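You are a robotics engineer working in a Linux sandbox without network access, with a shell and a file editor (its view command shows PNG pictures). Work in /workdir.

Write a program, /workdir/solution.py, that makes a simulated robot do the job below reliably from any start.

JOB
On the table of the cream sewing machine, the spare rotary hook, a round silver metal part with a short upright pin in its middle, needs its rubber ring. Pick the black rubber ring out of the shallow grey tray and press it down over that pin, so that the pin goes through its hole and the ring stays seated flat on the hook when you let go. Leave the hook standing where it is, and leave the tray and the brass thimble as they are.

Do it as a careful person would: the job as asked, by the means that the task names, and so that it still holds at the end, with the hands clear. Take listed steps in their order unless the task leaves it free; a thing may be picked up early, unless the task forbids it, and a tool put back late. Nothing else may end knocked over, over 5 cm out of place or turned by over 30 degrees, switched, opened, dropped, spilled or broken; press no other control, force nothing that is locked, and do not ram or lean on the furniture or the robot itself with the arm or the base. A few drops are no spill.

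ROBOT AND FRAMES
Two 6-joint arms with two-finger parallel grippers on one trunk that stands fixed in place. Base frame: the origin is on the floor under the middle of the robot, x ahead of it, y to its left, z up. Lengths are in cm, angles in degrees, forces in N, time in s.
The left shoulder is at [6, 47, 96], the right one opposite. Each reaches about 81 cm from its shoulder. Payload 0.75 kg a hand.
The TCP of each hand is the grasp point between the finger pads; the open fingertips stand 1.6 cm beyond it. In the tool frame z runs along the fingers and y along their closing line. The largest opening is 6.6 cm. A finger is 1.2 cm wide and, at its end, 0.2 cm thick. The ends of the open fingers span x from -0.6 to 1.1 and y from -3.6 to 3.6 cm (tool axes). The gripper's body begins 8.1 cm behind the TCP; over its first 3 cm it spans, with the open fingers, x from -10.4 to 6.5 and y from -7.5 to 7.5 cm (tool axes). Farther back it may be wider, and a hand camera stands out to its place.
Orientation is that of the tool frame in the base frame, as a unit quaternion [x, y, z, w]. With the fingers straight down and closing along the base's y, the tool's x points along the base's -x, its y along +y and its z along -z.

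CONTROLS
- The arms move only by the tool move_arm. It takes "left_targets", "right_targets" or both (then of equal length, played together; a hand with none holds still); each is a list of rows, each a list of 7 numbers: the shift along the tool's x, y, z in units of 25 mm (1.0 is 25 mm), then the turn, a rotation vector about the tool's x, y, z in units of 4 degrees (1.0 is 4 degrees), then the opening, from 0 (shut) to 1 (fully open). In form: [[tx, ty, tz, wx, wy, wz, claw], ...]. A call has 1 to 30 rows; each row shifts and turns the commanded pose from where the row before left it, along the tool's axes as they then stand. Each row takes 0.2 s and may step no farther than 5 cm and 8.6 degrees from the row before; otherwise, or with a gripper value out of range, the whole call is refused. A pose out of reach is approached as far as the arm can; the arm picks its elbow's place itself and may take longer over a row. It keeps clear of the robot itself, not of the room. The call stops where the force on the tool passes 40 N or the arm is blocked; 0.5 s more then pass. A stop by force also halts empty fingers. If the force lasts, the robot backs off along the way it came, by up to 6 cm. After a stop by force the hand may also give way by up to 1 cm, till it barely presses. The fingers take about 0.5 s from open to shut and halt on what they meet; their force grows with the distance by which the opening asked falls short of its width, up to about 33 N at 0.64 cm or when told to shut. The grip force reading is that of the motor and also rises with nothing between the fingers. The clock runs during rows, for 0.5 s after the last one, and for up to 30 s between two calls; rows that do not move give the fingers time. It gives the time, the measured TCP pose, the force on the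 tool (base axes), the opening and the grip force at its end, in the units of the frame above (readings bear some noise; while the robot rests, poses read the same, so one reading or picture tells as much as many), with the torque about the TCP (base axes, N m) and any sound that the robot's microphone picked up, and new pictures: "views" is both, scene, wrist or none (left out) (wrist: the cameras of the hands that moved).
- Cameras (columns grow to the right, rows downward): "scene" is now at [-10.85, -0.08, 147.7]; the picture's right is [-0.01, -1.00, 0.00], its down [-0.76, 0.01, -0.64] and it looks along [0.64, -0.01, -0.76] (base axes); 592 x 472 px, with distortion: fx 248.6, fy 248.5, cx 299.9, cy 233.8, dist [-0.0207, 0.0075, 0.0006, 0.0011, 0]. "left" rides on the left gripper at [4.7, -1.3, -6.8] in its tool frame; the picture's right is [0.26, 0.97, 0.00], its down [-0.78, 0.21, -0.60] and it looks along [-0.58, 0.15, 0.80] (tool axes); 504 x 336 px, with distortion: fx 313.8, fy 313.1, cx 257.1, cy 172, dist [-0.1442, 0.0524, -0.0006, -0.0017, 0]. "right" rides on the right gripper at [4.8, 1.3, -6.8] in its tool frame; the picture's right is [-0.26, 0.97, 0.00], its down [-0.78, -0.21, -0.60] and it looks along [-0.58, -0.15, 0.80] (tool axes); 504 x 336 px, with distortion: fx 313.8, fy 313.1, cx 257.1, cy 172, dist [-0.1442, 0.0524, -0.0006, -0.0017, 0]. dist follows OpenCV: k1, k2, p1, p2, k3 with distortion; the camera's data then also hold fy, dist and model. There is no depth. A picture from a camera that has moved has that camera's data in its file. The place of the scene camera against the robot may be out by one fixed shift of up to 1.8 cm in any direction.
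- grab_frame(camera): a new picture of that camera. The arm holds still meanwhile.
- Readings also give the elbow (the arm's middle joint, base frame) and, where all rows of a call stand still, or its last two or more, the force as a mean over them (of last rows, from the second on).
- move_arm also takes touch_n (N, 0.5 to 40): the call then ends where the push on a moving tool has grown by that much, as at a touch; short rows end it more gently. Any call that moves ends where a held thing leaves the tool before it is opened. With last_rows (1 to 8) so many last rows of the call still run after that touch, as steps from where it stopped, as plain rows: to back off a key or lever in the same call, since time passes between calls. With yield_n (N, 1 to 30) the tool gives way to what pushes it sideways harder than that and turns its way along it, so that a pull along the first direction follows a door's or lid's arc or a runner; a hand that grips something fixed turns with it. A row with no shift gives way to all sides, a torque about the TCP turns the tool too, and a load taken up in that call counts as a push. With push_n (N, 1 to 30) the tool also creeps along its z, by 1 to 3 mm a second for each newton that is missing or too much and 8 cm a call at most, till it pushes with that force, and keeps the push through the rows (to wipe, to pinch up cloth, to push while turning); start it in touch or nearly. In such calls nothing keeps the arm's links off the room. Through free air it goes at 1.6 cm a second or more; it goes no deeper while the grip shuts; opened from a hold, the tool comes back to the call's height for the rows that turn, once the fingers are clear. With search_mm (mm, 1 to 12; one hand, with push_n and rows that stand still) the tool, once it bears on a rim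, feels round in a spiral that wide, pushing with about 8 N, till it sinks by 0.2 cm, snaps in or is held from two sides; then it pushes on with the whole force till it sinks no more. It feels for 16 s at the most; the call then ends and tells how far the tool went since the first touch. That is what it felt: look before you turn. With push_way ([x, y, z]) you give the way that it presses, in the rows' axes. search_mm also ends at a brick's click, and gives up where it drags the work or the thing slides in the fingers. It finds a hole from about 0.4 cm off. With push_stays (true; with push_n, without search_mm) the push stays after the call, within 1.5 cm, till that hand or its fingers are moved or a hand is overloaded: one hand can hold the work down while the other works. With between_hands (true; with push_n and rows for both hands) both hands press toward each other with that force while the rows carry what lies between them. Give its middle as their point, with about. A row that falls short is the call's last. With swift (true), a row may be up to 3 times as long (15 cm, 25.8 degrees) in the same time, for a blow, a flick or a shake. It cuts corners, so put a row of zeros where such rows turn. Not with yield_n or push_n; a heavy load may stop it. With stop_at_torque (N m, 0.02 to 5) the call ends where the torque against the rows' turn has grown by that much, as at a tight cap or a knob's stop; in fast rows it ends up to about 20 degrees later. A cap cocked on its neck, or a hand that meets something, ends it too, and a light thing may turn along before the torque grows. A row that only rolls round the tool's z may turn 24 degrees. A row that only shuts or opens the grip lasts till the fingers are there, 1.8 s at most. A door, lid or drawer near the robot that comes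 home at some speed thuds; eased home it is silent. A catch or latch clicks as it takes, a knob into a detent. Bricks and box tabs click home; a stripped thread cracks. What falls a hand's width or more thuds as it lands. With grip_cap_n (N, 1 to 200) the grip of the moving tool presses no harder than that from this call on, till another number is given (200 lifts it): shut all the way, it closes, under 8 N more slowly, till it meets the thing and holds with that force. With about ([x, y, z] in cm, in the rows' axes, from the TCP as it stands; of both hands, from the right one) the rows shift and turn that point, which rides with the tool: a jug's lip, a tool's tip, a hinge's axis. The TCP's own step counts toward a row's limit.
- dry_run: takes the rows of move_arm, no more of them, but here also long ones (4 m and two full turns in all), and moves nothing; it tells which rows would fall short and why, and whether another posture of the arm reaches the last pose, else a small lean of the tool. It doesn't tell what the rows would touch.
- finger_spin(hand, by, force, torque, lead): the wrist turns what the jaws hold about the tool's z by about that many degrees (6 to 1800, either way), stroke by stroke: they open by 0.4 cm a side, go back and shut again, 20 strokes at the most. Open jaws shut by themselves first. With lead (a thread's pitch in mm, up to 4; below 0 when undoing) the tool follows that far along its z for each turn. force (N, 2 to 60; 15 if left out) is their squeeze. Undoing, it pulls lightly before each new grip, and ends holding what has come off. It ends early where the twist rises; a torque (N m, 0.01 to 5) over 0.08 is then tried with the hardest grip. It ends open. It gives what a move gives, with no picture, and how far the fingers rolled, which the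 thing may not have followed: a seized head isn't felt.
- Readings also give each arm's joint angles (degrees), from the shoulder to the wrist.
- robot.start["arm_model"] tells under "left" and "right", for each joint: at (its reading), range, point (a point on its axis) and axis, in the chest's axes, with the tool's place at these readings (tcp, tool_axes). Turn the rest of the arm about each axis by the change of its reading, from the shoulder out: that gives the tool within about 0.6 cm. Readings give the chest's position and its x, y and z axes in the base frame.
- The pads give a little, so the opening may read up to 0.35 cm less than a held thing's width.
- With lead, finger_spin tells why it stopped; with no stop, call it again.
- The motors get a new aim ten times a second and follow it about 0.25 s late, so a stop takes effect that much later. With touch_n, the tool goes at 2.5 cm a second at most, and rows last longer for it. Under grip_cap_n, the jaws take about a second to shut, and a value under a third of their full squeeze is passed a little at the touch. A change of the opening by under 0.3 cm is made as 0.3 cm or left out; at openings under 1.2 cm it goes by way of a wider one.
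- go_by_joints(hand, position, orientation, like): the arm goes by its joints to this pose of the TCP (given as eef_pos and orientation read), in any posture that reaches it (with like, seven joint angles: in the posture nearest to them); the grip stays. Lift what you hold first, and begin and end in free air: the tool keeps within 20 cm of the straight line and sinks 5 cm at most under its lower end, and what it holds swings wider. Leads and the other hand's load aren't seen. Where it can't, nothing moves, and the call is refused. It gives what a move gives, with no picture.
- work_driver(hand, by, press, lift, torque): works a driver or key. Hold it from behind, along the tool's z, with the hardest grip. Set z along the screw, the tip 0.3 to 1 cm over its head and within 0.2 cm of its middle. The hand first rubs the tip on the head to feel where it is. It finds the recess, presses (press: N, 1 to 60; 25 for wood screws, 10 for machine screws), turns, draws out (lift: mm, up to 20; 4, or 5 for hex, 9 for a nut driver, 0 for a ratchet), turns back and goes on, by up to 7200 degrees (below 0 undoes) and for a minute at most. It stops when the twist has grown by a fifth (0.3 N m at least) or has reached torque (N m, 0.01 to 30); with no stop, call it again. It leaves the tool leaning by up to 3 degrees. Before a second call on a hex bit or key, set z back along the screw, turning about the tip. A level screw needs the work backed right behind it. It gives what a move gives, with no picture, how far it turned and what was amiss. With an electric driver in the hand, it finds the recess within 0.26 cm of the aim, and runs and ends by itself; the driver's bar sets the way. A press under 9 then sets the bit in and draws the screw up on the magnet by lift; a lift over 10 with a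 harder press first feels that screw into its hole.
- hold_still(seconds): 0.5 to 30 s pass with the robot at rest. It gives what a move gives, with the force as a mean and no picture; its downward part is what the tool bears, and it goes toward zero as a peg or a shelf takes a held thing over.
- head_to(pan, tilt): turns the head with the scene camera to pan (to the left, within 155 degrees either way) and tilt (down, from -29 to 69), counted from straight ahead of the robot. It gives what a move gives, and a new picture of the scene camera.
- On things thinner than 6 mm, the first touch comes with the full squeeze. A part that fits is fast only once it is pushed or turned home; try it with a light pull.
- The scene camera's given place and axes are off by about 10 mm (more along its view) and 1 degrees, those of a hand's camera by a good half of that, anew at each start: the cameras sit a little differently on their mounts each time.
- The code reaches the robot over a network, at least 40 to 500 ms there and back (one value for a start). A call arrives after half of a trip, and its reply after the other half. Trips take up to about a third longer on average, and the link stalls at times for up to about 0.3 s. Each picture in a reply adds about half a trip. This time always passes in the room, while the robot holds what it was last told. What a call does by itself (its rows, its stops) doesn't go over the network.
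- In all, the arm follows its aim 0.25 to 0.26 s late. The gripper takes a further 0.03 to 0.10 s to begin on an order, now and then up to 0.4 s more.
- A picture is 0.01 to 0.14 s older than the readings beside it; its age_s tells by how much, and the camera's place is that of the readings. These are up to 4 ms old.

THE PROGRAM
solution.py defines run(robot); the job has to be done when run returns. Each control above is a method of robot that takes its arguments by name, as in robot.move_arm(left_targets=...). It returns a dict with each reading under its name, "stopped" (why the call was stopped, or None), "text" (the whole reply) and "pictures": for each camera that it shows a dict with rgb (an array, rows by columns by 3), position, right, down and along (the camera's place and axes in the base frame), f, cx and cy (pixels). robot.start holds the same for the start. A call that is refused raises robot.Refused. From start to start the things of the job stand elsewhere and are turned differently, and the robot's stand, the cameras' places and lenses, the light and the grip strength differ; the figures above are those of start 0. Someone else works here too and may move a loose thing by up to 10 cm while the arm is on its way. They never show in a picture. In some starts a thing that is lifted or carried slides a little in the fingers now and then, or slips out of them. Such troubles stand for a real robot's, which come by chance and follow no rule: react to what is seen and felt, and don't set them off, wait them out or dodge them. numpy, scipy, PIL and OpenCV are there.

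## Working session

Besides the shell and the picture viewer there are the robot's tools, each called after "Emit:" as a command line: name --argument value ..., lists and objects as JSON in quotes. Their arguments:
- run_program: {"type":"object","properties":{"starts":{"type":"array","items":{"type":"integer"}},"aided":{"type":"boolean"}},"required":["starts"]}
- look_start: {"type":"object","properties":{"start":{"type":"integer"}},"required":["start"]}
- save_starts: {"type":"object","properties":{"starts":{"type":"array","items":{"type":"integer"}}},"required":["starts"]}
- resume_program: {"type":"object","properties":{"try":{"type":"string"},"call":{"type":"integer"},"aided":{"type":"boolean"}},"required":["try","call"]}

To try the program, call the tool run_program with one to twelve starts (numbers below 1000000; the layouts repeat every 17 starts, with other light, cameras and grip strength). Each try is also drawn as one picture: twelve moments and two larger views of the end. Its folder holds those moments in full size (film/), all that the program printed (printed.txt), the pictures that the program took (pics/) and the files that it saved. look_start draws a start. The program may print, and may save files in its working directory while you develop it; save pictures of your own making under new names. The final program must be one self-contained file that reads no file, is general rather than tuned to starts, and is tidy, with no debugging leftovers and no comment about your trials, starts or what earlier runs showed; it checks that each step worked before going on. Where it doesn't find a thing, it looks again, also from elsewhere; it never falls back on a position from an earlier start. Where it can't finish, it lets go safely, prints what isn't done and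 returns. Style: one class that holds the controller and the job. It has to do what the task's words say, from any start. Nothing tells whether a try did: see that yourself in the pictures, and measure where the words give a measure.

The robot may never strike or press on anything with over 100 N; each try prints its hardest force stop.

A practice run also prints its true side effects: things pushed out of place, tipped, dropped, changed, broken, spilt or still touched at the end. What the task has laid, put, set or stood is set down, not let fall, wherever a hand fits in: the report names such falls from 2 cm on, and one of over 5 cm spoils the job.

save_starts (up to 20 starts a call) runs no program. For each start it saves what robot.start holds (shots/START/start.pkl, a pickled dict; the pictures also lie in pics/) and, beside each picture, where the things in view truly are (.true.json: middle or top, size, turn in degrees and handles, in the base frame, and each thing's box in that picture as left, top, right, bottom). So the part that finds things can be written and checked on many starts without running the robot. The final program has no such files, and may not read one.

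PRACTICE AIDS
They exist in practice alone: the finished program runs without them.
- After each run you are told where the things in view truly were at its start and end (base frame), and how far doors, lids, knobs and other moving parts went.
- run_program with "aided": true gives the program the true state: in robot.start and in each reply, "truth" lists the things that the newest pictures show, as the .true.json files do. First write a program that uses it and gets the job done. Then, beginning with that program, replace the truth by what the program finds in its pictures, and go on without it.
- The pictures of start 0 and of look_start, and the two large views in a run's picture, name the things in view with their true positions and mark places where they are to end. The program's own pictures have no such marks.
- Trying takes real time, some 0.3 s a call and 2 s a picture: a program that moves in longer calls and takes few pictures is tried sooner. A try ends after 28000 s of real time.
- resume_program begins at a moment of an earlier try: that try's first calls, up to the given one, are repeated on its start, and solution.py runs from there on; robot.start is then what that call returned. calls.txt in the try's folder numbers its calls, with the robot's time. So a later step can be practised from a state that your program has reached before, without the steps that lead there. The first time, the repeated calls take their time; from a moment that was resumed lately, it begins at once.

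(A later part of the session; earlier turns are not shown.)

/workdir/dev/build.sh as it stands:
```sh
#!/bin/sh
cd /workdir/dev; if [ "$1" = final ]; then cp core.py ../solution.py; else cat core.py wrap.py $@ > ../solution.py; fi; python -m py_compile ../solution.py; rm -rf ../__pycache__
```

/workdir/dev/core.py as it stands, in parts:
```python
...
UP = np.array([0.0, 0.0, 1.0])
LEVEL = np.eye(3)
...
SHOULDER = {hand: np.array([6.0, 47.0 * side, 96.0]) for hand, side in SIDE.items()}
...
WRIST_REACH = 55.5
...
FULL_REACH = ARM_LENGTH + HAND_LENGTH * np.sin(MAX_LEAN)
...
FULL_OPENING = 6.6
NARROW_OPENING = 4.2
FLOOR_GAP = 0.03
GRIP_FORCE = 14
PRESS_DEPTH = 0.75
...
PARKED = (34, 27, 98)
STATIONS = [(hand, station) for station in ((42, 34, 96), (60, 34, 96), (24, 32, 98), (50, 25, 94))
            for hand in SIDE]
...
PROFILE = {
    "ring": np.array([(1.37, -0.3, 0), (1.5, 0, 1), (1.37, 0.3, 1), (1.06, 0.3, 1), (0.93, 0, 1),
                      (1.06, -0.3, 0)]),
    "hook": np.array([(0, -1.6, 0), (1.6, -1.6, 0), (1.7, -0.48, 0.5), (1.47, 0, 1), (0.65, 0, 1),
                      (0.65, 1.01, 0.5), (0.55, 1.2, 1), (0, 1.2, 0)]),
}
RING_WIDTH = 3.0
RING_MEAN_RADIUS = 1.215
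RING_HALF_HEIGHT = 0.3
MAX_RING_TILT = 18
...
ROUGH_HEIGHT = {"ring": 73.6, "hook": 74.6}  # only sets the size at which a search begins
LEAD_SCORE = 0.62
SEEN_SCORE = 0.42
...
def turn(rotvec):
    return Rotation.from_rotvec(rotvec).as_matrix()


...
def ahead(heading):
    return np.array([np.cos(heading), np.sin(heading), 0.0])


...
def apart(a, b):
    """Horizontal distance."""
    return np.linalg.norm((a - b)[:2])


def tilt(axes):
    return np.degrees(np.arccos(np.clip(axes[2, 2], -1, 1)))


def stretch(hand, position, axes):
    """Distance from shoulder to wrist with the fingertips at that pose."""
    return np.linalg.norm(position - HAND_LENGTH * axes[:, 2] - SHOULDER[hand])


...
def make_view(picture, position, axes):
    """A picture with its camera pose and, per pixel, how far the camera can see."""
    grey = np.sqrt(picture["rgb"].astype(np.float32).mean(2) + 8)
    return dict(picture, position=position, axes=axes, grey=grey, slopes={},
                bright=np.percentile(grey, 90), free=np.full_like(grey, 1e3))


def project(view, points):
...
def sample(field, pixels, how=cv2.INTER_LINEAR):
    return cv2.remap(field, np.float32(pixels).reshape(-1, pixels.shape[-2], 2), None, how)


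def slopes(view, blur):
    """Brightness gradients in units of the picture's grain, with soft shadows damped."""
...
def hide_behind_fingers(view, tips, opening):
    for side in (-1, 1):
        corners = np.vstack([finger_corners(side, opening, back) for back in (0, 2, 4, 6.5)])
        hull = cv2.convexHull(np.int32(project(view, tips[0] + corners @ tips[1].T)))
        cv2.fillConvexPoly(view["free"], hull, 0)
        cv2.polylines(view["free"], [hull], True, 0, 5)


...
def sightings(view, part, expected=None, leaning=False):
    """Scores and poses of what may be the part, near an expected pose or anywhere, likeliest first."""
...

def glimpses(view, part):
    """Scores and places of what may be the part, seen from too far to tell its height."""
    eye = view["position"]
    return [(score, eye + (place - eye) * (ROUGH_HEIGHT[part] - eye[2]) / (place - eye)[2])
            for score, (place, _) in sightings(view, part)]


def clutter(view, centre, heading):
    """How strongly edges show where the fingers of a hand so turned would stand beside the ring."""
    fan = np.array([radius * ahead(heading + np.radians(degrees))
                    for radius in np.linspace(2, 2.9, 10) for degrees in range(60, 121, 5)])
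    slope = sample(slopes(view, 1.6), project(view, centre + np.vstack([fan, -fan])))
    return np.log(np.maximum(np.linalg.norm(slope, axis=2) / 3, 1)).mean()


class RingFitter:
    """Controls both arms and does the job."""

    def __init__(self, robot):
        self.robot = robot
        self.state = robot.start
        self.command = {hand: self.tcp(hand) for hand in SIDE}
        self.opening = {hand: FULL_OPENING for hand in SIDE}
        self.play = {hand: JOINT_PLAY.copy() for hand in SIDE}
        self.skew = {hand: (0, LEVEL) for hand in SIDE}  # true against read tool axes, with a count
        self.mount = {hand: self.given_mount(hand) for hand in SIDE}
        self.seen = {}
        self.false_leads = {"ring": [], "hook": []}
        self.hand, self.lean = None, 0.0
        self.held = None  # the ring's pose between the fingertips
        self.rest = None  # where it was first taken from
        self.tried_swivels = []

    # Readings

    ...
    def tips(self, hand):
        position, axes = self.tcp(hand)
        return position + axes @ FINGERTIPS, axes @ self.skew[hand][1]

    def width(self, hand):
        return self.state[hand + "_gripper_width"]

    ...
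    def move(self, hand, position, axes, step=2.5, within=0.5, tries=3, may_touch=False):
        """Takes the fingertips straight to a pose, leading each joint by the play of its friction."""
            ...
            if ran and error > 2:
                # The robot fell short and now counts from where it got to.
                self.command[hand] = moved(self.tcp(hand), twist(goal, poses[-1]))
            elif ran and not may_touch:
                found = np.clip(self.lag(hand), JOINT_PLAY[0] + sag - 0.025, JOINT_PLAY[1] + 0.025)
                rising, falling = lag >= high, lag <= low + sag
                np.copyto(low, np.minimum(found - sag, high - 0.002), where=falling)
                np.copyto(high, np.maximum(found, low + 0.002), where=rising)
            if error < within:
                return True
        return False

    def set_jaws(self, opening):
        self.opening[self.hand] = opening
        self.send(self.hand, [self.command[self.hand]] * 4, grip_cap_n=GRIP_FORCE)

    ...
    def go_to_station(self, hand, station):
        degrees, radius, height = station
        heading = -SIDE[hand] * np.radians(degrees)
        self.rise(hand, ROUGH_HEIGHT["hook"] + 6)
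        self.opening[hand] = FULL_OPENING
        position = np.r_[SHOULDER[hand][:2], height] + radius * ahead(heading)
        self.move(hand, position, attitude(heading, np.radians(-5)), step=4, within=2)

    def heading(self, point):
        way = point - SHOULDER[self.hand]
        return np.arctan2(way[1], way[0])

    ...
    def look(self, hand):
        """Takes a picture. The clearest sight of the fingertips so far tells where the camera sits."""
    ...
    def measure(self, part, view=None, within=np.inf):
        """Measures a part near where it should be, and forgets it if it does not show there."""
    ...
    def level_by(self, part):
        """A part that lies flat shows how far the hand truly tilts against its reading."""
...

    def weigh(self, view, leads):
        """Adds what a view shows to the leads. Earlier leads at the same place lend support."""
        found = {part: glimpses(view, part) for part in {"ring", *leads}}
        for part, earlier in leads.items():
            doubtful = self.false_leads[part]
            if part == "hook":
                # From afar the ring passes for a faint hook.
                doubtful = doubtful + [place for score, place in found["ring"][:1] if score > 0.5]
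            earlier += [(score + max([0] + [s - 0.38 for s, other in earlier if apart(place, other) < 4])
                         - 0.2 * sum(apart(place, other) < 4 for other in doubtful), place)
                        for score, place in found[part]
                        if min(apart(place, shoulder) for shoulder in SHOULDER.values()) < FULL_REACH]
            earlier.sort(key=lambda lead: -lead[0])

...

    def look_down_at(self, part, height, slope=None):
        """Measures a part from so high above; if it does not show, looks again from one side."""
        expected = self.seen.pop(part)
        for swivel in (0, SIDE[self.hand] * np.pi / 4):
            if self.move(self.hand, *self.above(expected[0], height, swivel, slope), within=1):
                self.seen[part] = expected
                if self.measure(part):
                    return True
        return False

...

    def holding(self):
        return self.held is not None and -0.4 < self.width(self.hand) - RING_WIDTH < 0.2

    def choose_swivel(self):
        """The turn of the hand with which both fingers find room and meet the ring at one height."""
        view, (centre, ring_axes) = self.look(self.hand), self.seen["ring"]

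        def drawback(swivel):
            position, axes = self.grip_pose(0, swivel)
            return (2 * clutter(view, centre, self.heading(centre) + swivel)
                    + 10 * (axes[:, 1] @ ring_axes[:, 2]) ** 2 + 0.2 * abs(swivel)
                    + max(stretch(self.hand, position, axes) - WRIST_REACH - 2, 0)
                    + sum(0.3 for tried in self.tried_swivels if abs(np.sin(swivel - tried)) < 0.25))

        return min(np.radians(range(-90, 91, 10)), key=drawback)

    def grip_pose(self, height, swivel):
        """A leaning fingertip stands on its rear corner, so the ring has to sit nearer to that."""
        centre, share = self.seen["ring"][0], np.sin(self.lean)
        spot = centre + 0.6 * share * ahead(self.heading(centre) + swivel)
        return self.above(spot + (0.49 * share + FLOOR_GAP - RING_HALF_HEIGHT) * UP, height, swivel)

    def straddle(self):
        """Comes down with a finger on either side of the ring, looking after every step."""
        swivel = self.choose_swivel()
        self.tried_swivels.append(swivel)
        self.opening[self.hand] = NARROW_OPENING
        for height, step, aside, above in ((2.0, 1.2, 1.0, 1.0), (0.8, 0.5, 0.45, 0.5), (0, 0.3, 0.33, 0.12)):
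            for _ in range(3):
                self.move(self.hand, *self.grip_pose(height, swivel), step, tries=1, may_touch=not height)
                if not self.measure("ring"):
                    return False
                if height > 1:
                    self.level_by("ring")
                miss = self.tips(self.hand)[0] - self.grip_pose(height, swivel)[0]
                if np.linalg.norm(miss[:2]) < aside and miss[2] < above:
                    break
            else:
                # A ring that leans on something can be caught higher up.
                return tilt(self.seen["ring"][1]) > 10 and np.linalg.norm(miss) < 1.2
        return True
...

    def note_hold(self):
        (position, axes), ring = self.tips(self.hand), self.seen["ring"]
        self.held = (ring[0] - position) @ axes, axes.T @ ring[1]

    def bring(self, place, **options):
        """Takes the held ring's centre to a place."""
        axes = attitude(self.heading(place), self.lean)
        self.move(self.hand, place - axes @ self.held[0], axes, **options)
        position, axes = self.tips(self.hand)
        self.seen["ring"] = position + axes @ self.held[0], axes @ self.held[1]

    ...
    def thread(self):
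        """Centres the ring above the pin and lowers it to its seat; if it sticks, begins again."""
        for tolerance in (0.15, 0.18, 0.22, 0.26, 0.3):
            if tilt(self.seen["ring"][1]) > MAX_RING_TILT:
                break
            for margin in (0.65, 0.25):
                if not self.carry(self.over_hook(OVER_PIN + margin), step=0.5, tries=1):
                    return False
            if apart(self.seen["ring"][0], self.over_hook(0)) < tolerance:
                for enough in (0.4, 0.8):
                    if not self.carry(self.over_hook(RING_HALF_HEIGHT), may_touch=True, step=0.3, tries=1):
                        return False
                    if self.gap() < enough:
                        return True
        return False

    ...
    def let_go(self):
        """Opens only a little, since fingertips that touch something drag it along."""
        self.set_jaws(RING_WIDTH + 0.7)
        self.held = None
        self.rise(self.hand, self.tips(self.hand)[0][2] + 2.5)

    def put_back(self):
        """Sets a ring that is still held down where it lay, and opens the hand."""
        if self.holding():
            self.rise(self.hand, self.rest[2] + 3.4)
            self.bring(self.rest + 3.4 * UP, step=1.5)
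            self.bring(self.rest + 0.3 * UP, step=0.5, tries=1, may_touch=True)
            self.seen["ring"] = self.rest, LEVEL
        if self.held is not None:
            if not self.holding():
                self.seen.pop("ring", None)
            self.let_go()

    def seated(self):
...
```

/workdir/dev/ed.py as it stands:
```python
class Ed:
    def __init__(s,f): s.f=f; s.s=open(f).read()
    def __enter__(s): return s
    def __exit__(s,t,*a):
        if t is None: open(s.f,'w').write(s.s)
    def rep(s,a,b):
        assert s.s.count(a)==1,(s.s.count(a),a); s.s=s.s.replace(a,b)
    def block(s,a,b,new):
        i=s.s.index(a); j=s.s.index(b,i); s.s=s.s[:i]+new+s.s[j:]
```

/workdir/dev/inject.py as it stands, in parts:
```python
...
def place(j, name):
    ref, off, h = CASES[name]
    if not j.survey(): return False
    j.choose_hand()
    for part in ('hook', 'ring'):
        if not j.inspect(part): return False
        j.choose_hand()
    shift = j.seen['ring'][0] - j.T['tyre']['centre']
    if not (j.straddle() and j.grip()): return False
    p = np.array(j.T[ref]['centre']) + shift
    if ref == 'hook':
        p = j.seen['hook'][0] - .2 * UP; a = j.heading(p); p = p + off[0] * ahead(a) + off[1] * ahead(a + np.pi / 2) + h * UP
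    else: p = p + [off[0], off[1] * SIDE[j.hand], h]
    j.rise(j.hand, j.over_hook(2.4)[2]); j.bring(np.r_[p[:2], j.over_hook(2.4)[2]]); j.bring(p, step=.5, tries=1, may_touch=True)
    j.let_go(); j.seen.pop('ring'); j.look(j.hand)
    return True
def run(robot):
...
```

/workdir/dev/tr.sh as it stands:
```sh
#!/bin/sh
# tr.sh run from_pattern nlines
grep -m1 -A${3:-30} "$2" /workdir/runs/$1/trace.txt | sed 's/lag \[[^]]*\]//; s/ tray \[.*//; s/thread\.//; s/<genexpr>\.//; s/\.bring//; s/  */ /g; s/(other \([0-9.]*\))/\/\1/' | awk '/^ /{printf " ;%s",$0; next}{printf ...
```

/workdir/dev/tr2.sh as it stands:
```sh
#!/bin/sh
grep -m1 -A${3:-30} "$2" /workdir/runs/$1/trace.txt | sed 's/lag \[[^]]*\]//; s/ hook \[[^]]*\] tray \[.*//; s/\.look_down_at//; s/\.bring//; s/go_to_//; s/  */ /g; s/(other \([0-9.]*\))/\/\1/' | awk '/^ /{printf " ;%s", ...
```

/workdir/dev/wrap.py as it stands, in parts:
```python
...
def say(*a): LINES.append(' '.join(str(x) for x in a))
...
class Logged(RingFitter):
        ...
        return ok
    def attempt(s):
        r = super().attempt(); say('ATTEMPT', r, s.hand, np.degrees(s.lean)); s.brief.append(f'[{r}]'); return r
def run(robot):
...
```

```bash
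cd /workdir/dev && cat > e11.py <<'EOF'
from ed import Ed
with Ed('core.py') as e:
    e.block('def glimpses(view', 'class RingFitter', '''def glimpses(view, part):
    """Scores and places of what may be the part, seen from too far to tell its height."""
    eye = view["position"]
    return [(score, eye + (place - eye) * (ROUGH_HEIGHT[part] - eye[2]) / (place - eye)[2])
            for score, (place, _) in sightings(view, part)]


def weight_near(place, leads):
    """The highest score among the leads that point to about that place."""
    return max([0] + [score for score, other in leads if apart(place, other) < 4])


def add_leads(view, leads):
    """Adds what a view shows to each part's leads. Earlier ones at the same place lend support."""
    found = {part: glimpses(view, part) for part in {"ring", *leads}}
    for part, earlier in list(leads.items()):
        for score, place in found[part]:
            if part == "hook" and weight_near(place, found["ring"]) > 0.5:
                score -= 0.2  # from afar the ring passes for a faint hook
            if min(apart(place, shoulder) for shoulder in SHOULDER.values()) < FULL_REACH:
                support = max(weight_near(place, earlier) - 0.38, 0)
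                leads[part] = leads[part] + [(score + support, place)]


def clutter(view, centre, bearing):
    """How strongly edges show where a finger would stand beside the ring."""
    fan = [radius * ahead(bearing + np.radians(degrees))
           for radius in np.linspace(2, 2.9, 10) for degrees in range(-30, 31, 5)]
    slope = sample(slopes(view, 1.6), project(view, centre + fan))
    return np.log(np.maximum(np.linalg.norm(slope, axis=2) / 3, 1)).mean()


''')
    e.block('    def weigh(self', '    def look_down_at', '''    def best_lead(self, part, leads):
        """Merit and place of a part's best lead; one that came to nothing before counts for less."""
        ranked = [(score - 0.2 * sum(apart(place, other) < 4 for other in self.false_leads[part]), place)
                  for score, place in leads[part] if score > SEEN_SCORE]
        return max(ranked, key=lambda lead: lead[0], default=(0, None))

    def survey(self):
        """Looks over the table, from more stations if need be, for a lead on each missing part."""
        leads = {part: [] for part in PROFILE if part not in self.seen}
        if leads and self.hand:
            self.go_to_station(self.hand, PARKED)
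            self.hand = None
        for hand, station in STATIONS:
            if all(self.best_lead(part, leads)[0] > LEAD_SCORE for part in leads):
                break
            self.go_to_station(hand, station)
            add_leads(self.look(hand), leads)
        for part in leads:
            _, place = self.best_lead(part, leads)
            if place is not None:
                self.seen[part] = place, LEVEL
        return len(self.seen) == len(PROFILE)

''')
    e.block('    def holding(self)', '    def note_hold', '''    def holding(self):
        expected = RING_WALL if self.pinch else RING_WIDTH
        return self.held is not None and -0.4 < self.width(self.hand) - expected < 0.2

    def dropped(self):
        return self.held is not None and not self.holding()

    def grip_pose(self, height, swivel, pinch):
        """A leaning fingertip stands on its rear corner, so the ring has to sit nearer to that."""
        centre, share = self.seen["ring"][0], np.sin(self.lean)
        offset = [0.6 * share, pinch * RING_MEAN_RADIUS, 0.49 * share + FLOOR_GAP - RING_HALF_HEIGHT]
        return self.above(centre + turn(UP * (self.heading(centre) + swivel)) @ offset, height, swivel)

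    def choose_grip(self):
        """The hand's swivel and the pinch with which the fingers find room and meet the ring level."""
        view, (centre, ring_axes) = self.look(self.hand), self.seen["ring"]

        def drawback(grip):
            (swivel, pinch), (position, axes) = grip, self.grip_pose(0, *grip)
            bearings = [self.heading(centre) + swivel + side * np.pi / 2 for side in {-1, 1} - {-pinch}]
            return (sum(clutter(view, centre, bearing) for bearing in bearings)
                    + 10 * (axes[:, 1] @ ring_axes[:, 2]) ** 2 + 0.2 * abs(swivel) + 0.4 * abs(pinch)
                    + max(stretch(self.hand, position, axes) - WRIST_REACH - 2, 0)
                    + 0.3 * sum(np.allclose(grip, tried, atol=0.25) for tried in self.tried_grips))

        pinches = (0, -1, 1) if apart(centre, self.seen["hook"][0]) > RING_MEAN_RADIUS else (0,)
        return min(itertools.product(np.radians(range(-90, 91, 10)), pinches), key=drawback)

    def straddle(self):
        """Comes down with a finger on either side of the ring or its wall, looking after every step."""
        grip = self.choose_grip()
        self.tried_grips.append(grip)
        self.pinch = grip[1]
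        self.opening[self.hand] = PINCH_OPENING if self.pinch else NARROW_OPENING
        for height, step, aside, above in ((2.0, 1.2, 1.0, 1.0), (0.8, 0.5, 0.45, 0.5), (0, 0.3, 0.33, 0.12)):
            for _ in range(3):
                self.move(self.hand, *self.grip_pose(height, *grip), step, tries=1, may_touch=not height)
                if not self.measure("ring"):
                    return False
                if height > 1:
                    self.level_by("ring")
                miss = self.tips(self.hand)[0] - self.grip_pose(height, *grip)[0]
                if np.linalg.norm(miss[:2]) < aside and miss[2] < above:
                    break
            else:
                # A ring that leans on something can be caught higher up.
                return tilt(self.seen["ring"][1]) > 10 and np.linalg.norm(miss) < 1.2
        return True

    def grip(self):
        """Closes the fingers and tells whether their opening fits the ring."""
        if self.rest is None:
            self.rest = self.seen["ring"][0]
        self.set_jaws(0)
        self.note_hold()
        if self.holding():
            self.tried_grips.clear()
        return self.holding()

''')
    e.rep('''        self.rest = None  # where it was first taken from
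        self.tried_swivels = []
''', '''        self.rest = None  # where it was first taken from
        self.pinch = 0  # 0: gripped across; 1 or -1: by its left or right wall
        self.tried_grips = []
''')
    e.rep('NARROW_OPENING = 4.2\n', 'NARROW_OPENING = 4.2\nPINCH_OPENING = 2.1\n')
    e.rep('RING_WIDTH = 3.0\n', 'RING_WIDTH = 3.0\nRING_WALL = 0.75\n')
    e.rep('''            if error < within:
                return True
        return False
''', '''            if error < within or self.dropped():
                break
        return error < within
''')
    e.rep('''        self.set_jaws(RING_WIDTH + 0.7)
''', '''        self.set_jaws(PINCH_OPENING if self.pinch else RING_WIDTH + 0.7)
''')
    e.rep('''        if self.held is not None:
            if not self.holding():
                self.seen.pop("ring", None)
            self.let_go()
''', '''        if self.dropped():
            self.seen["ring"] = np.r_[self.tips(self.hand)[0][:2], self.rest[2]], LEVEL
        if self.held is not None:
            self.let_go()
''')
    e.rep('''"""Sets a ring that is still held down where it lay, and opens the hand."""''', '''"""Sets a ring that is still held down where it lay, or notes where it fell; opens the hand."""''')
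    e.rep('''        if tilt(self.seen["ring"][1]) > MAX_RING_TILT:
            return "the ring sits askew in the fingers"
''', '''        if self.pinch or tilt(self.seen["ring"][1]) > MAX_RING_TILT:
            return "the ring could not be gripped squarely"
''')
with Ed('wrap.py') as e:
    e.rep('''    def attempt(s):''', '''    def choose_grip(s):
        g = super().choose_grip(); say('     grip', np.degrees(g[0]), g[1])
        if any(g): s.brief.append('G%d,%d' % (round(np.degrees(g[0])), g[1]))
        return g
    def attempt(s):''')
    e.rep("s.brief.append(f'[{r}]')", "s.brief.append(f'[{str(r).replace(\"the \", \"\").replace(\"could not be\", \"not\")}]')")
with Ed('inject.py') as e:
    e.rep("j.let_go(); j.seen.pop('ring'); j.look(j.hand)", "j.let_go(); j.seen['ring'] = np.r_[p[:2] + [-1.5, 1], j.rest[2]], LEVEL; j.look(j.hand)")
    e.rep("j.bring(p, step=.5, tries=1, may_touch=True)\n", "j.bring(p, step=.5, tries=1, may_touch=True)\n    if not j.holding(): return False\n")
EOF
python e11.py; python --version; cat > t15.py <<'EOF'
import pickle, glob; from core import *
np.set_printoptions(precision=1,suppress=True,linewidth=200)
def mk(l):
    v=l['view']; v=make_view(v,v['position'],v['axes']); hide_behind_fingers(v,l['tips'],l['width']); return v
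for d in sorted(glob.glob('/workdir/runs/01[5789]_*')+glob.glob('/workdir/runs/02*')):
    L=pickle.load(open(d+'/log.pkl','rb'))[0]; out=[]
    for i,l in enumerate(L[:-2]):
        if l['tag']=='inspect' and l['fits'] and l['fits'][-1][0]=='ring' and l['fits'][-1][2] and 'straddle' in (L[i+1]['tag'],):
            j=RingFitter.__new__(RingFitter); v=mk(l); j.look=lambda h:v; p=l['fits'][-1][2][0][1]
            j.hand='left' if l['tips'][1][1,0]>0 else 'right'; j.lean=np.arccos(-l['tips'][1][2,2]); j.tried_grips=[]
            T=l['T']; j.seen={'ring':p,'hook':(np.array(T['hook']['centre'])+p[0]-T['tyre']['centre'],LEVEL)}
            g=j.choose_grip(); off=(np.array(T['tyre']['centre'])-T['tray']['centre'])[:2]
            c=[clutter(v,p[0],j.heading(p[0])+g[0]+s*np.pi/2) for s in(1,-1)]
            if np.linalg.norm(off)>1 or any(g) or sum(c)>.15: out.append(f"{off} t{T['tyre']['tilt']} -> {np.degrees(g[0]):.0f},{g[1]} c {c[0]:.2f} {c[1]:.2f}")
    if out: print(d[14:],j.hand,*out,sep='\n   ')
EOF
python t15.py
```

```text
Python 3.13.15
017_start11
   left
   [-8.3 -2.2] t0 -> 40,0 c 0.14 0.00
019_start12
   right
   [-5.6 -2.1] t33 -> -40,0 c 0.27 0.09
   [-7.8 -1.7] t180 -> -10,0 c 0.00 0.01
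   [-21.6   2.2] t180 -> -40,0 c 0.01 0.00
   [-3.6 -5.6] t165 -> -50,0 c 0.00 0.23
   [-3.6 -5.6] t165 -> -40,0 c 0.03 0.20
   [-3.6 -5.6] t165 -> -40,0 c 0.04 0.12
   [-3.6 -5.6] t165 -> -40,0 c 0.03 0.17
   [-3.6 -5.6] t165 -> -40,0 c 0.03 0.14
019_start3
   left
   [-9.8 14.1] t0 -> 50,0 c 0.00 0.00
   [-13.   11.8] t0 -> -10,0 c 0.02 0.01
   [-12.3  10. ] t49 -> -20,0 c 0.00 0.00
   [-12.3  10. ] t49 -> -20,0 c 0.00 0.00
019_start4
   left
   [-8.9  6.6] t0 -> 0,0 c 0.00 0.00
   [-11.7   9.2] t0 -> -20,0 c 0.02 0.06
   [-3.1  1. ] t0 -> 40,0 c 0.00 0.02
   [-3.1  1. ] t0 -> 40,0 c 0.01 0.02
   [-12.    9.5] t0 -> -20,0 c 0.01 0.03
   [-4.3 -2. ] t24 -> 30,0 c 0.07 0.24
   [-4.3 -2. ] t24 -> 30,0 c 0.04 0.23
019_start9
   left
   [-3.5  0.9] t14 -> 50,0 c 0.07 0.02
   [-9.4 11.2] t0 -> 0,0 c 0.00 0.02
   [-9.3 11.1] t0 -> 10,0 c 0.00 0.00
   [-9.  11.3] t0 -> 0,0 c 0.00 0.03
   [-5.9  2. ] t27 -> 20,0 c 0.17 0.00
   [-6.   2.2] t25 -> 30,0 c 0.17 0.06
   [-6.5 -0.3] t0 -> 40,0 c 0.13 0.02
   [-6.5 -0.3] t0 -> -90,0 c 0.44 0.00
020_start116
   right
   [-8.9  3. ] t0 -> -30,0 c 0.00 0.02
021_start12
   right
   [-5.7 -2.2] t30 -> -30,0 c 0.15 0.11
   [-6.5 -2.1] t0 -> -40,0 c 0.02 0.03
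   [-22.4   1.8] t0 -> -40,0 c 0.01 0.02
   [-3. -5.] t0 -> 20,0 c 0.24 0.04
   [-3.  -5.1] t0 -> 20,0 c 0.24 0.05
   [-3. -5.] t0 -> 20,0 c 0.22 0.04
   [-3.2 -5. ] t0 -> 40,0 c 0.13 0.00
   [-3.2 -4.9] t0 -> 40,0 c 0.12 0.00
   [-6.8 -3. ] t0 -> -40,0 c 0.01 0.00
   [-35.7   2.6] t180 -> -10,0 c 0.00 0.00
   [-35.7   2.6] t180 -> 0,0 c 0.01 0.00
   [-35.7   2.6] t180 -> -10,0 c 0.00 0.00
   [-35.7   2.6] t180 -> 0,0 c 0.03 0.00
   [-35.7   2.6] t180 -> -10,0 c 0.00 0.00
   [-35.7   2.6] t180 -> 0,0 c 0.01 0.00
   [-35.7   2.6] t180 -> 0,0 c 0.02 0.00
021_start3
   left
   [-9.8 14.2] t0 -> 50,0 c 0.01 0.00
   [-13.   11.7] t0 -> -10,0 c 0.01 0.00
   [-11.9  10.1] t49 -> -10,0 c 0.00 0.00
   [-11.9  10.1] t49 -> -10,0 c 0.00 0.00
   [-11.9  10.1] t49 -> -10,0 c 0.00 0.00
021_start8
   left
   [-11.3  10.5] t0 -> -50,0 c 0.00 0.05
   [-8.8  8.1] t0 -> 0,0 c 0.00 0.00
   [-11.4  10.5] t30 -> -10,0 c 0.36 0.01
   [-10.6   2.8] t180 -> 0,0 c 0.00 0.00
   [-11.5  10.4] t180 -> -40,0 c 0.03 0.04
   [-3.  1.] t180 -> 40,0 c 0.05 0.00
   [-11.3   9.8] t169 -> -50,0 c 0.00 0.02
   [-11.3   9.8] t169 -> -50,0 c 0.00 0.11
   [-11.3   9.8] t169 -> -50,0 c 0.00 0.06
021_start9
   left
   [-3.1  1. ] t0 -> 50,0 c 0.00 0.00
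   [-3.2  0.6] t0 -> 50,0 c 0.00 0.00
   [-9.6 11.4] t0 -> 0,0 c 0.00 0.00
   [-9.5 11.3] t0 -> 0,0 c 0.00 0.00
   [-9.8 11.5] t0 -> 0,0 c 0.00 0.01
   [-5.9  2.2] t29 -> 30,0 c 0.19 0.11
   [-5.9  2.2] t28 -> 30,0 c 0.19 0.07
   [-5.6  2.3] t35 -> 50,0 c 0.30 0.26
   [-5.5  2.2] t36 -> 50,0 c 0.28 0.25
   [-8.4  2.5] t180 -> 0,0 c 0.03 0.00
   [-2.7  5.3] t180 -> 30,0 c 0.39 0.01
   [-2.6  5.3] t180 -> 30,0 c 0.35 0.01
   [-2.6  5.3] t180 -> 30,0 c 0.34 0.00
   [-2.4  5.4] t180 -> 30,0 c 0.31 0.00
   [-2.4  5.4] t180 -> 30,0 c 0.32 0.00/workdir/dev/t15.py:10: RuntimeWarning: invalid value encountered in arccos
  j.hand='left' if l['tips'][1][1,0]>0 else 'right'; j.lean=np.arccos(-l['tips'][1][2,2]); j.tried_grips=[]
```

```bash
cd /workdir/dev && sed -i 's/0.4 \* abs(pinch)/0.12 * abs(pinch)/' core.py && sed -i 's/sum(c)>.15/sum(c)>.05/' t15.py && python t15.py 2>/dev/null | grep -v ",0 c 0.0[0-4] 0.0[0-4]" | tr '\n' ';' | sed 's/;0/\n0/g; s/   */ /g'; cp core.py core_v022.py; sed -i "s/^ORDER = .*/ORDER = ['corner', 'on rim out', 'on rim in']/" inject.py; ./build.sh inject.py
```

```text
015_start8; left; [0. 0.] t0 -> -10,-1 c 0.00 0.00
017_start11; left; [-8.3 -2.2] t0 -> 40,0 c 0.14 0.00
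018_start110; left; [0. 0.] t0 -> -30,-1 c 0.00 0.00
019_start12; right; [-5.6 -2.1] t33 -> -40,-1 c 0.27 0.09; [-3.6 -5.6] t165 -> -50,1 c 0.00 0.23; [-3.6 -5.6] t165 -> -40,1 c 0.03 0.20; [-3.6 -5.6] t165 -> -40,1 c 0.04 0.12; [-3.6 -5.6] t165 -> -40,1 c 0.03 0.17; [-3.6 -5.6] t165 -> -40,1 c 0.03 0.14
019_start3; left
019_start4; left; [-11.7 9.2] t0 -> -20,0 c 0.02 0.06; [-3.1 1. ] t0 -> 0,1 c 0.00 0.37; [-3.1 1. ] t0 -> 0,1 c 0.00 0.37; [-4.3 -2. ] t24 -> 30,1 c 0.07 0.24; [-4.3 -2. ] t24 -> 30,1 c 0.04 0.23
019_start9; left; [-3.5 0.9] t14 -> 50,0 c 0.07 0.02; [-5.9 2. ] t27 -> 20,-1 c 0.17 0.00; [-6. 2.2] t25 -> 30,-1 c 0.17 0.06; [-6.5 -0.3] t0 -> 0,-1 c 0.35 0.00; [-6.5 -0.3] t0 -> -90,0 c 0.44 0.00
020_start116; right
021_start12; right; [-5.7 -2.2] t30 -> -40,-1 c 0.22 0.11; [-6.5 -2.1] t0 -> 0,1 c 0.00 0.30; [-3. -5.] t0 -> 30,-1 c 0.26 0.01; [-3. -5.1] t0 -> 30,-1 c 0.26 0.00; [-3. -5.] t0 -> 30,-1 c 0.23 0.00; [-3.2 -5. ] t0 -> 20,-1 c 0.21 0.02; [-3.2 -4.9] t0 -> 20,-1 c 0.22 0.01
021_start3; left
021_start8; left; [0. 0.] t0 -> -20,-1 c 0.00 0.00; [-11.3 10.5] t0 -> -50,0 c 0.00 0.05; [-11.4 10.5] t30 -> -10,0 c 0.36 0.01; [-3. 1.] t180 -> 0,1 c 0.00 0.47; [-11.3 9.8] t169 -> -50,0 c 0.00 0.11; [-11.3 9.8] t169 -> -50,0 c 0.00 0.06
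021_start9; left; [-3.1 1. ] t0 -> 0,1 c 0.00 0.26; [-3.2 0.6] t0 -> 0,1 c 0.00 0.25; [-5.9 2.2] t29 -> 30,-1 c 0.19 0.11; [-5.9 2.2] t28 -> 30,-1 c 0.19 0.07; [-5.6 2.3] t35 -> 50,-1 c 0.30 0.26; [-5.5 2.2] t36 -> 50,-1 c 0.28 0.25; [-2.7 5.3] t180 -> 30,-1 c 0.39 0.01; [-2.6 5.3] t180 -> 30,-1 c 0.35 0.01; [-2.6 5.3] t180 -> 30,-1 c 0.34 0.00; [-2.4 5.4] t180 -> 30,-1 c 0.31 0.00; [-2.4 5.4] t180 -> 30,-1 c 0.32 0.00;
```

Emit:
run_program --starts '[9,12,4]' --aided true

```text
start 9: the program ran to its end; ended at 529 s after 306 calls; force stops 0; side effects: none; picture: runs/022_start9/film.png
truly, at the start (base frame, cm): new winder tyre middle [49.2, 0.0, 73.7], turned -90.0 degrees; new rotary hook middle [39.6, 11.3, 74.4], turned -172.0 degrees; new thimble middle [42.2, -16.0, 74.0], turned -90.0 degrees; label tray middle [49.2, 0.0, 73.5], turned 0.0 degrees; coverstitch machine foot lifter middle [69.9, -1.3, 92.2], turned to 70.0 degrees (shut 0.0, open 70.0); coverstitch machine needle bar middle [72.0, -10.0, 88.6], slid to 0.0 (shut 0.0, open 2.4); coverstitch machine presser foot middle [72.0, -8.5, 86.3], slid to 1.2 (shut 0.0, open 1.2)
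truly, at the end (base frame, cm): new winder tyre middle [40.1, 11.5, 74.9], turned -156.0 degrees; new rotary hook middle [40.0, 11.6, 74.4], turned -173.0 degrees; new thimble middle [42.2, -16.0, 74.0], turned -90.0 degrees
truly, parts that move: coverstitch machine foot lifter turns from 0 (shut) to 70 (open) degrees: 70 at the start, 70 to 70 on the way, 70 at the end; coverstitch machine needle bar slides from 0 (shut) to 24 (open) mm: 0 at the start, 0 to 0 on the way, 0 at the end; coverstitch machine presser foot slides from 0 (shut) to 12 (open) mm: 12 at the start, 12 to 12 on the way, 12 at the end; coverstitch machine first tension knob turns from 0 (shut) to 180 (open) degrees: 90 at the start, 90 to 90 on the way, 90 at the end; coverstitch machine looper cover turns from 0 (shut) to 85 (open) degrees: 0 at the start, 0 to 0 on the way, 0 at the end; coverstitch machine feed dog slides from -6 (shut) to 6 (open) mm: 0 at the start, 0 to 0 on the way, 0 at the end; coverstitch machine second tension knob turns from 0 (shut) to 180 (open) degrees: 90 at the start, 90 to 90 on the way, 90 at the end
corner [46.0, 5.4, 73.7] 0 -> Done: the ring is seated on the hook.
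    12 [39.7, 11.3, 74.9] [39.7, 11.2] [49.0, 0.0] G-30,1 [ring not gripped squarely] [None]
on rim out [43.1, 1.9, 73.8] 28 -> Done: the ring is seated on the hook.
    48 [40.0, 11.0, 74.9] [39.8, 11.1] [49.3, 0.0] G40,-1 [ring not gripped] G50,1 [ring not gripped squarely] [None]
on rim in [45.2, -1.8, 74.1] 20 -> Done: the ring is seated on the hook.
    96 [40.1, 11.5, 74.9] [40.0, 11.6] [49.2, 0.2] G30,1 [ring not gripped squarely] [None]

start 12: the program ran to its end; ended at 568 s after 323 calls; force stops 0; side effects: none; picture: runs/022_start12/film.png
truly, at the start (base frame, cm): new winder tyre middle [53.0, -5.0, 73.7], turned -90.0 degrees; new rotary hook middle [31.5, -2.9, 74.4], turned -100.0 degrees; new thimble middle [46.0, -21.0, 74.0], turned -90.0 degrees; coverstitch machine needle bar middle [67.0, -15.0, 88.6], slid to 0.0 (shut 0.0, open 2.4); coverstitch machine presser foot middle [67.0, -13.5, 86.3], slid to 1.2 (shut 0.0, open 1.2); coverstitch machine foot lifter middle [64.9, -6.3, 92.2], turned to 70.0 degrees (shut 0.0, open 70.0); coverstitch machine feed dog middle [67.0, -14.9, 81.6], slid to 0.0 (shut -0.6, open 0.6); coverstitch machine first tension knob middle [76.0, -19.1, 100.5], turned to 90.0 degrees (shut 0.0, open 180.0); label tray middle [53.0, -5.0, 73.5], turned 0.0 degrees; coverstitch machine looper cover middle [79.0, -22.2, 77.2], turned to 0.0 degrees (shut 0.0, open 85.0)
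truly, at the end (base frame, cm): new winder tyre middle [31.4, -2.5, 74.9], turned 112.0 degrees; new rotary hook middle [31.5, -2.3, 74.4], turned -98.0 degrees; new thimble middle [46.0, -21.0, 74.0], turned -90.0 degrees; coverstitch machine presser foot middle [67.0, -13.5, 86.3], slid to 1.2 (shut 0.0, open 1.2); label tray middle [53.5, -5.3, 73.5], turned -2.0 degrees; coverstitch machine foot lifter middle [64.9, -6.3, 92.2], turned to 70.0 degrees (shut 0.0, open 70.0)
truly, parts that move: coverstitch machine needle bar slides from 0 (shut) to 24 (open) mm: 0 at the start, 0 to 0 on the way, 0 at the end; coverstitch machine presser foot slides from 0 (shut) to 12 (open) mm: 12 at the start, 12 to 12 on the way, 12 at the end; coverstitch machine foot lifter turns from 0 (shut) to 70 (open) degrees: 70 at the start, 70 to 70 on the way, 70 at the end; coverstitch machine feed dog slides from -6 (shut) to 6 (open) mm: 0 at the start, 0 to 0 on the way, 0 at the end; coverstitch machine first tension knob turns from 0 (shut) to 180 (open) degrees: 90 at the start, 90 to 90 on the way, 90 at the end; coverstitch machine looper cover turns from 0 (shut) to 85 (open) degrees: 0 at the start, 0 to 0 on the way, 0 at the end; coverstitch machine stitch dial turns from 0 (shut) to 140 (open) degrees: 70 at the start, 70 to 70 on the way, 70 at the end
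corner [50.4, -10.3, 73.7] 0 -> Done: the ring is seated on the hook.
    24 [31.2, -2.7, 74.9] [31.2, -2.7] [53.1, -4.9] G-30,1 [ring not gripped squarely] [None]
on rim out [47.6, -6.2, 74.0] 38 -> Done: the ring is seated on the hook.
    62 [31.4, -2.3, 74.9] [31.3, -2.3] [53.5, -5.2] G-50,-1 [ring not gripped squarely] [None]
on rim in [49.2, -2.8, 74.2] 23 -> Done: the ring is seated on the hook.
    101 [31.4, -2.5, 74.9] [31.5, -2.3] [53.5, -5.3] G-30,-1 [ring not gripped squarely] [None]

start 4: the program ran to its end; ended at 570 s after 330 calls; force stops 0; side effects: none; picture: runs/022_start4/film.png
truly, at the start (base frame, cm): new winder tyre middle [49.0, 5.6, 73.7], turned -90.0 degrees; new rotary hook middle [37.4, 14.9, 74.4], turned -119.0 degrees; new thimble middle [42.0, -10.4, 74.0], turned -90.0 degrees; coverstitch machine foot lifter middle [64.9, -6.3, 92.2], turned to 70.0 degrees (shut 0.0, open 70.0); label tray middle [49.0, 5.6, 73.5], turned 0.0 degrees; coverstitch machine needle bar middle [67.0, -15.0, 88.6], slid to 0.0 (shut 0.0, open 2.4); coverstitch machine presser foot middle [67.0, -13.5, 86.3], slid to 1.2 (shut 0.0, open 1.2)
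truly, at the end (base frame, cm): new winder tyre middle [37.6, 14.6, 74.9], turned -70.0 degrees; new rotary hook middle [37.6, 14.6, 74.4], turned -128.0 degrees; new thimble middle [42.0, -10.4, 74.0], turned -90.0 degrees; label tray middle [50.4, 4.2, 73.5], turned 0.0 degrees; coverstitch machine foot lifter middle [64.9, -6.3, 92.2], turned to 70.0 degrees (shut 0.0, open 70.0); coverstitch machine presser foot middle [67.0, -13.5, 86.3], slid to 1.2 (shut 0.0, open 1.2)
truly, parts that move: coverstitch machine foot lifter turns from 0 (shut) to 70 (open) degrees: 70 at the start, 70 to 70 on the way, 70 at the end; coverstitch machine needle bar slides from 0 (shut) to 24 (open) mm: 0 at the start, 0 to 0 on the way, 0 at the end; coverstitch machine presser foot slides from 0 (shut) to 12 (open) mm: 12 at the start, 12 to 12 on the way, 12 at the end; coverstitch machine feed dog slides from -6 (shut) to 6 (open) mm: 0 at the start, 0 to 0 on the way, 0 at the end; coverstitch machine looper cover turns from 0 (shut) to 85 (open) degrees: 0 at the start, 0 to 0 on the way, 0 at the end
corner [45.9, 11.0, 73.7] 0 -> Done: the ring is seated on the hook.
    12 [37.5, 14.9, 74.9] [37.4, 14.9] [49.1, 5.3] G30,-1 [ring not gripped] G-40,1 [ring not gripped squarely] [None]
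on rim out [43.5, 6.9, 74.0] 35 -> Done: the ring is seated on the hook.
    61 [37.4, 14.8, 74.9] [37.5, 14.7] [50.4, 4.2] G30,1 [ring not gripped] G20,-1 [ring not gripped] G20,0 [ring not gripped] G0,-1 [ring not gripped squarely] [None]
could not place ['G-10,0', 'STOP:<genexpr>.rise:the held thing left the tool; ', 'LOST:inspect:ring', 'LOST:inspect:ring']
```

```bash
cd /workdir/dev && ./tr2.sh 022_start4 "CASE on rim in" 70 | cut -c1-260 | tail -16; for r in 4 9 12; do grep -B1 "grip.set_jaws" ../runs/022_start$r/trace.txt | sed 's/lag \[[^]]*\]//; s/(other [0-9.]*) \[[^]]*\]//; s/  */ /g' | grep -v '^--' | paste - - | grep -v "w [23]\.[0-9]" | cut -c1-200; done; ./tr.sh 022_start4 "RECOVER on rim out" 90 | grep "straddle\|ATT\|grip" | cut -c1-220
```

```text
525.3 l <genexpr>.place.straddle [36.85 15.68 76.79] err [ 0.16 0.02 -0.01] F 13 5 w 4.28 | ring [37.4, 14.8, 74.9] 0 ; ring 0.82 /0.35 [37.13 15.2 74.92] [ 1.2 -0.9] in hand [-0.21 -0.04 1.93] corner 2.08
528.1 l <genexpr>.place.straddle [37.16 15.29 75.62] err [ 0.12 -0.06 0.07] F 14 4 w 4.28 | ring [37.4, 14.8, 74.9] 0 ; ring 0.83 /0.24 [37.16 15.2 74.95] [ 1.1 -0.9] in hand [ 0.05 -0.05 0.67] corner 0.88
530.9 l <genexpr>.place.straddle [37.12 15.18 74.74] err [-0.1 0.07 -0.02] F 14 6 w 4.28 | ring [37.4, 14.8, 74.9] 0 ; ring 0.84 /0.02 [37.2 15.21 74.89] [ 0.9 -0.2] in hand [-0.05 0.08 -0.15] corner 0.06
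533.6 l <genexpr>.place.grip.set_jaws [37.16 15.14 74.77] F 14 7 w 2.93 
535.3 l <genexpr>.place.rise [37.17 15.13 76.86] err [ 0.01 -0.01 -0.36] F 5 -0 w 0.0 stopped in row 4 (left hand): the held thing left the tool; the commanded pose is now the measured one 
536.8 l <genexpr>.place.rise [37.01 14.97 77.33] err [-0.15 -0.16 0.11] F 10 -10 w 0.0 
540.2 l <genexpr>.place [45.74 2.56 76.83] err [-0.17 0.11 -0.27] F 26 3 w 0.0 
543.0 l <genexpr>.place [45.88 2.36 74.88] err [-0.03 -0.09 0.42] F 7 5 w 0.0 
544.7 l <genexpr>.put_back.let_go.set_jaws [45.87 2.35 74.88] F 6 5 w 3.7 
546.7 l <genexpr>.put_back.let_go.rise [45.35 2.28 77.23] err [-0.52 -0.08 -0.15] F 9 -9 w 3.7 
548.8 l <genexpr>.place.inspect.rise [45.34 2.22 79.71] err [-0.01 -0.06 -0.11] F 8 -8 w 3.7 
553.8 l <genexpr>.place.inspect [28.9 23.73 86.73] err [ 0.13 0.06 -0.09] F 14 -2 w 6.6 | ring [37.6, 14.6, 74.9] 0 ; hook 0.75 /0.27 [36.91 14.48 74.82] [-9.3 6.1]
557.7 l <genexpr>.place.inspect [34.99 16.61 81.99] err [-0.01 0.12 0.18] F 14 4 w 6.6 | ring [37.6, 14.6, 74.9] 0 ; hook 0.79 /0.34 [37.2 14.91 75.14] [-4.1 -0.7]
560.5 l <genexpr>.place.inspect [35.74 16.12 79.1 ] err [-0.19 0.1 0.01] F 13 5 w 6.6 | ring [37.6, 14.6, 74.9] 0 ; hook 0.81 /0.00 [37.1 14.89 75.06] [-3.5 0.6]
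563.8 l <genexpr>.place.inspect [37.92 11.2 85.63] err [ 0.03 -0.11 -0.01] F 16 0 w 6.6 | ring [37.6, 14.6, 74.9] 0 ; ring 0.24 /0.13 [45.52 -2.54 72.63] [4.2 6.1] ; ring 0.24 /0.13 [45.52 -2.54 72.63] [4.2 6.1]
570.1 l <genexpr>.place.inspect [34.03 3.21 85.85] err [0.13 0.17 0.21] F 19 -1 w 6.6 | ring [37.6, 14.6, 74.9] 0 ; ring 0.09 /0.08 [47.75 -3.05 71.64] [10.5 1. ] ; ring 0.36 /0.09 [45.96 -3.77 69.81] [ -6.8 -47.4]
 ring 0.66 [-0.7 -0.4] in hand [ 0.19 1.3 -0.13] corner 0.12	88.6 l grip.set_jaws [45.86 9.53 73.96] F 12 6 w 0.0 
 ring 0.52 [ 1.2 -0.9] in hand [ 0.2 -1.24 -0.27] corner -0.02	130.1 l grip.set_jaws [47.18 10.95 73.46] F 9 5 w 0.73 
 ring 0.87 [-23.5 0.8] in hand [ 0.89 -1.26 0.32] corner 0.68	303.8 l grip.set_jaws [43.8 7.64 74.35] F 13 8 w 0.0 
 ring 0.85 [-23.9 -0.3] in hand [ 0.07 1.19 -0.27] corner -0.04	342.0 l grip.set_jaws [42.54 5.44 73.5 ] F 16 5 w 0.0 
 ring 0.88 [-21.5 2.9] in hand [ 0.09 -0.01 -0.05] corner 0.18	385.2 l grip.set_jaws [43.09 6.62 73.72] F 10 5 w 0.74 
 ring 0.88 [ 0.3 -0.7] in hand [ 0.13 1.4 -0.23] corner 0.02	421.9 l grip.set_jaws [41.95 4.66 73.06] F 6 5 w 0.72 
 ring 0.52 [2.8 1.4] in hand [ 0.2 -1.09 -0.12] corner 0.08	89.5 l grip.set_jaws [47.7 6.46 73.67] F 7 4 w 0.5 
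 ring 0.87 [-28.3 -3.7] in hand [ 0.18 1.09 -0.05] corner 0.14	244.3 l grip.set_jaws [43.59 2.39 73.31] F 4 3 w 0.0 
 ring 0.87 [-29.6 -3.5] in hand [ 0.27 -1.21 -0.15] corner 0.09	283.0 l grip.set_jaws [44.38 4.59 73.4 ] F 9 4 w 0.74 
 ring 0.62 [12.4 -0.4] in hand [ 0.09 -1.25 -0.08] corner 0.09	451.5 l grip.set_jaws [46.3 0.99 73.43] F 25 5 w 0.5 
 ring 0.60 [-0.2 -1.2] in hand [ 0.12 -1.36 -0.04] corner 0.15	144.3 r grip.set_jaws [49.87 -8.18 73.89] F 18 7 w 0.66 
 ring 0.86 [-26.5 -0.6] in hand [ 0.3 1.04 -0.3 ] corner -0.06	312.0 r grip.set_jaws [47.41 -6.4 74.22] F 25 4 w 0.78 
 ring 0.49 [16.3 -1. ] in hand [ 0.14 1.37 -0.04] corner 0.14	489.5 r grip.set_jaws [49.93 -3.46 74.27] F 26 5 w 0.51 
284.3 l inspect.look_down_at [42.48 8.05 77.77] err [ 0.11 -0.1 -0.05] F 17 3 w 6.6 | ring [43.5, 6.9, 74.0] 35 hook [37.4, 14.9] ; ring 0.76 /0.15 [-27.4 5.7]| ring [43.5, 6.9, 74.0] 35 hook [37.4, 14.9] ; grip 29.99999
288.5 l straddle [43.02 8.51 75.75] err [-0.1 -0. 0.03] F 18 4 w 2.28 | ring [43.5, 6.9, 74.0] 35 hook [37.4, 14.9] ; ring 0.85 /0.30 [-28.3 3.1] in hand [-0.39 -1.29 1.77] corner 1.90
291.4 l straddle [43.68 8.35 74.92] err [0.18 0.05 0.23] F 14 6 w 2.28 | ring [43.5, 6.9, 74.0] 35 hook [37.4, 14.9] ; ring 0.84 /0.24 [-27.5 2.5] in hand [ 0.17 -1.26 0.87] corner 1.10
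294.6 l straddle [44.25 8.06 74.37] err [ 0.46 -0.21 0.52] F 19 9 w 2.25 | ring [43.2, 6.8, 74.3] 2 hook [37.4, 14.9] ; ring 0.83 /0.12 [ 1.5 -0.1] in hand [ 0.93 -1.24 -0.14] corner 0.25
297.5 l straddle [43.78 8.01 74.43] err [ 0.3 -0.24 0.28] F 22 -8 w 2.28 | ring [42.9, 6.7, 73.8] 26 hook [37.4, 14.9] ; ring 0.86 /0.09 [-22.6 2.6] in hand [ 0.85 -1.29 0.39] corner 0.74
300.8 l straddle [43.89 7.86 74.33] err [ 0.73 -0.23 0.62] F 14 8 w 2.25 | ring [43.0, 6.6, 73.8] 24 hook [37.4, 14.9] ; ring 0.87 /0.09 [-23.5 0.8] in hand [ 0.89 -1.26 0.32] corner 0.68
303.8 l grip.set_jaws [43.8 7.64 74.35] F 13 8 w 0.0 
ATTEMPT the ring could not be gripped left 10.377492235965518
329.8 l inspect.look_down_at [42.07 7.32 77.52] err [ 0.16 -0.39 -0.05] F 16 4 w 6.6 | ring [43.1, 6.4, 73.8] 25 hook [37.4, 14.9] ; ring 0.82 /0.05 [-24.2 6.1]| ring [43.1, 6.4, 73.8] 25 hook [37.4, 14.9] ; grip 20.0 -1
333.5 l straddle [41.73 6.17 75.52] err [-0.11 0.24 0.08] F 11 3 w 2.19 | ring [43.1, 6.4, 73.8] 25 hook [37.4, 14.9] ; ring 0.86 /0.21 [-23.8 3. ] in hand [-0.57 0.9 1.78] corner 1.87
336.3 l straddle [42.42 5.63 74.51] err [0.22 0.05 0.03] F 19 5 w 2.19 | ring [43.1, 6.4, 73.8] 25 hook [37.4, 14.9] ; ring 0.86 /0.22 [-23.2 1.1] in hand [0.09 1.12 0.67] corner 0.88
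339.1 l straddle [42.52 5.48 73.58] err [ 0.01 0.01 -0.07] F 14 5 w 2.19 | ring [43.1, 6.4, 73.8] 25 hook [37.4, 14.9] ; ring 0.85 /0.25 [-23.9 -0.3] in hand [ 0.07 1.19 -0.27] corner -0.04
342.0 l grip.set_jaws [42.54 5.44 73.5 ] F 16 5 w 0.0 
ATTEMPT the ring could not be gripped left 10.377492235965518
367.9 l inspect.look_down_at [41.97 7.84 77.65] err [0.11 0.12 0.03] F 13 5 w 6.54 | ring [43.1, 6.3, 73.8] 24 hook [37.4, 14.9] ; ring 0.83 /0.12 [-23.4 6.6]| ring [43.1, 6.3, 73.8] 24 hook [37.4, 14.9] ; grip 20.0 0
371.4 l straddle [42.44 7.06 75.38] err [ 0.08 0.09 -0.05] F 18 4 w 4.15 | ring [43.1, 6.3, 73.8] 24 hook [37.4, 14.9] ; ring 0.84 /0.19 [-23.7 2. ] in hand [-0.34 -0.24 1.68] corner 1.80
374.1 l straddle [42.98 6.64 74.4 ] err [ 0.26 -0.01 -0.01] F 13 5 w 4.15 | ring [43.1, 6.3, 73.8] 24 hook [37.4, 14.9] ; ring 0.85 /0.20 [-22.2 1.6] in hand [ 0.14 -0.05 0.55] corner 0.78
376.9 l straddle [43.02 6.61 73.77] err [-0.01 0.05 0.12] F 10 5 w 4.15 | ring [43.1, 6.3, 73.8] 24 hook [37.4, 14.9] ; ring 0.86 /0.23 [-23.2 1.2] in hand [ 0.08 -0.05 -0.01] corner 0.21
379.2 l straddle [43.02 6.57 73.75] err [-0.01 0.02 0.16] F 19 5 w 4.16 | ring [43.1, 6.3, 73.8] 24 hook [37.4, 14.9] ; ring 0.87 /0.09 [-21. 3.3] in hand [ 0.1 -0.01 -0.06] corner 0.17
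381.3 l straddle [43.02 6.57 73.75] err [0. 0.01 0.14] F 20 6 w 4.16 | ring [43.1, 6.3, 73.8] 24 hook [37.4, 14.9] ; ring 0.88 /0.08 [-21.5 2.9] in hand [ 0.09 -0.01 -0.05] corner 0.18
385.2 l grip.set_jaws [43.09 6.62 73.72] F 10 5 w 0.74 
ATTEMPT the ring could not be gripped left 10.377492235965518
```

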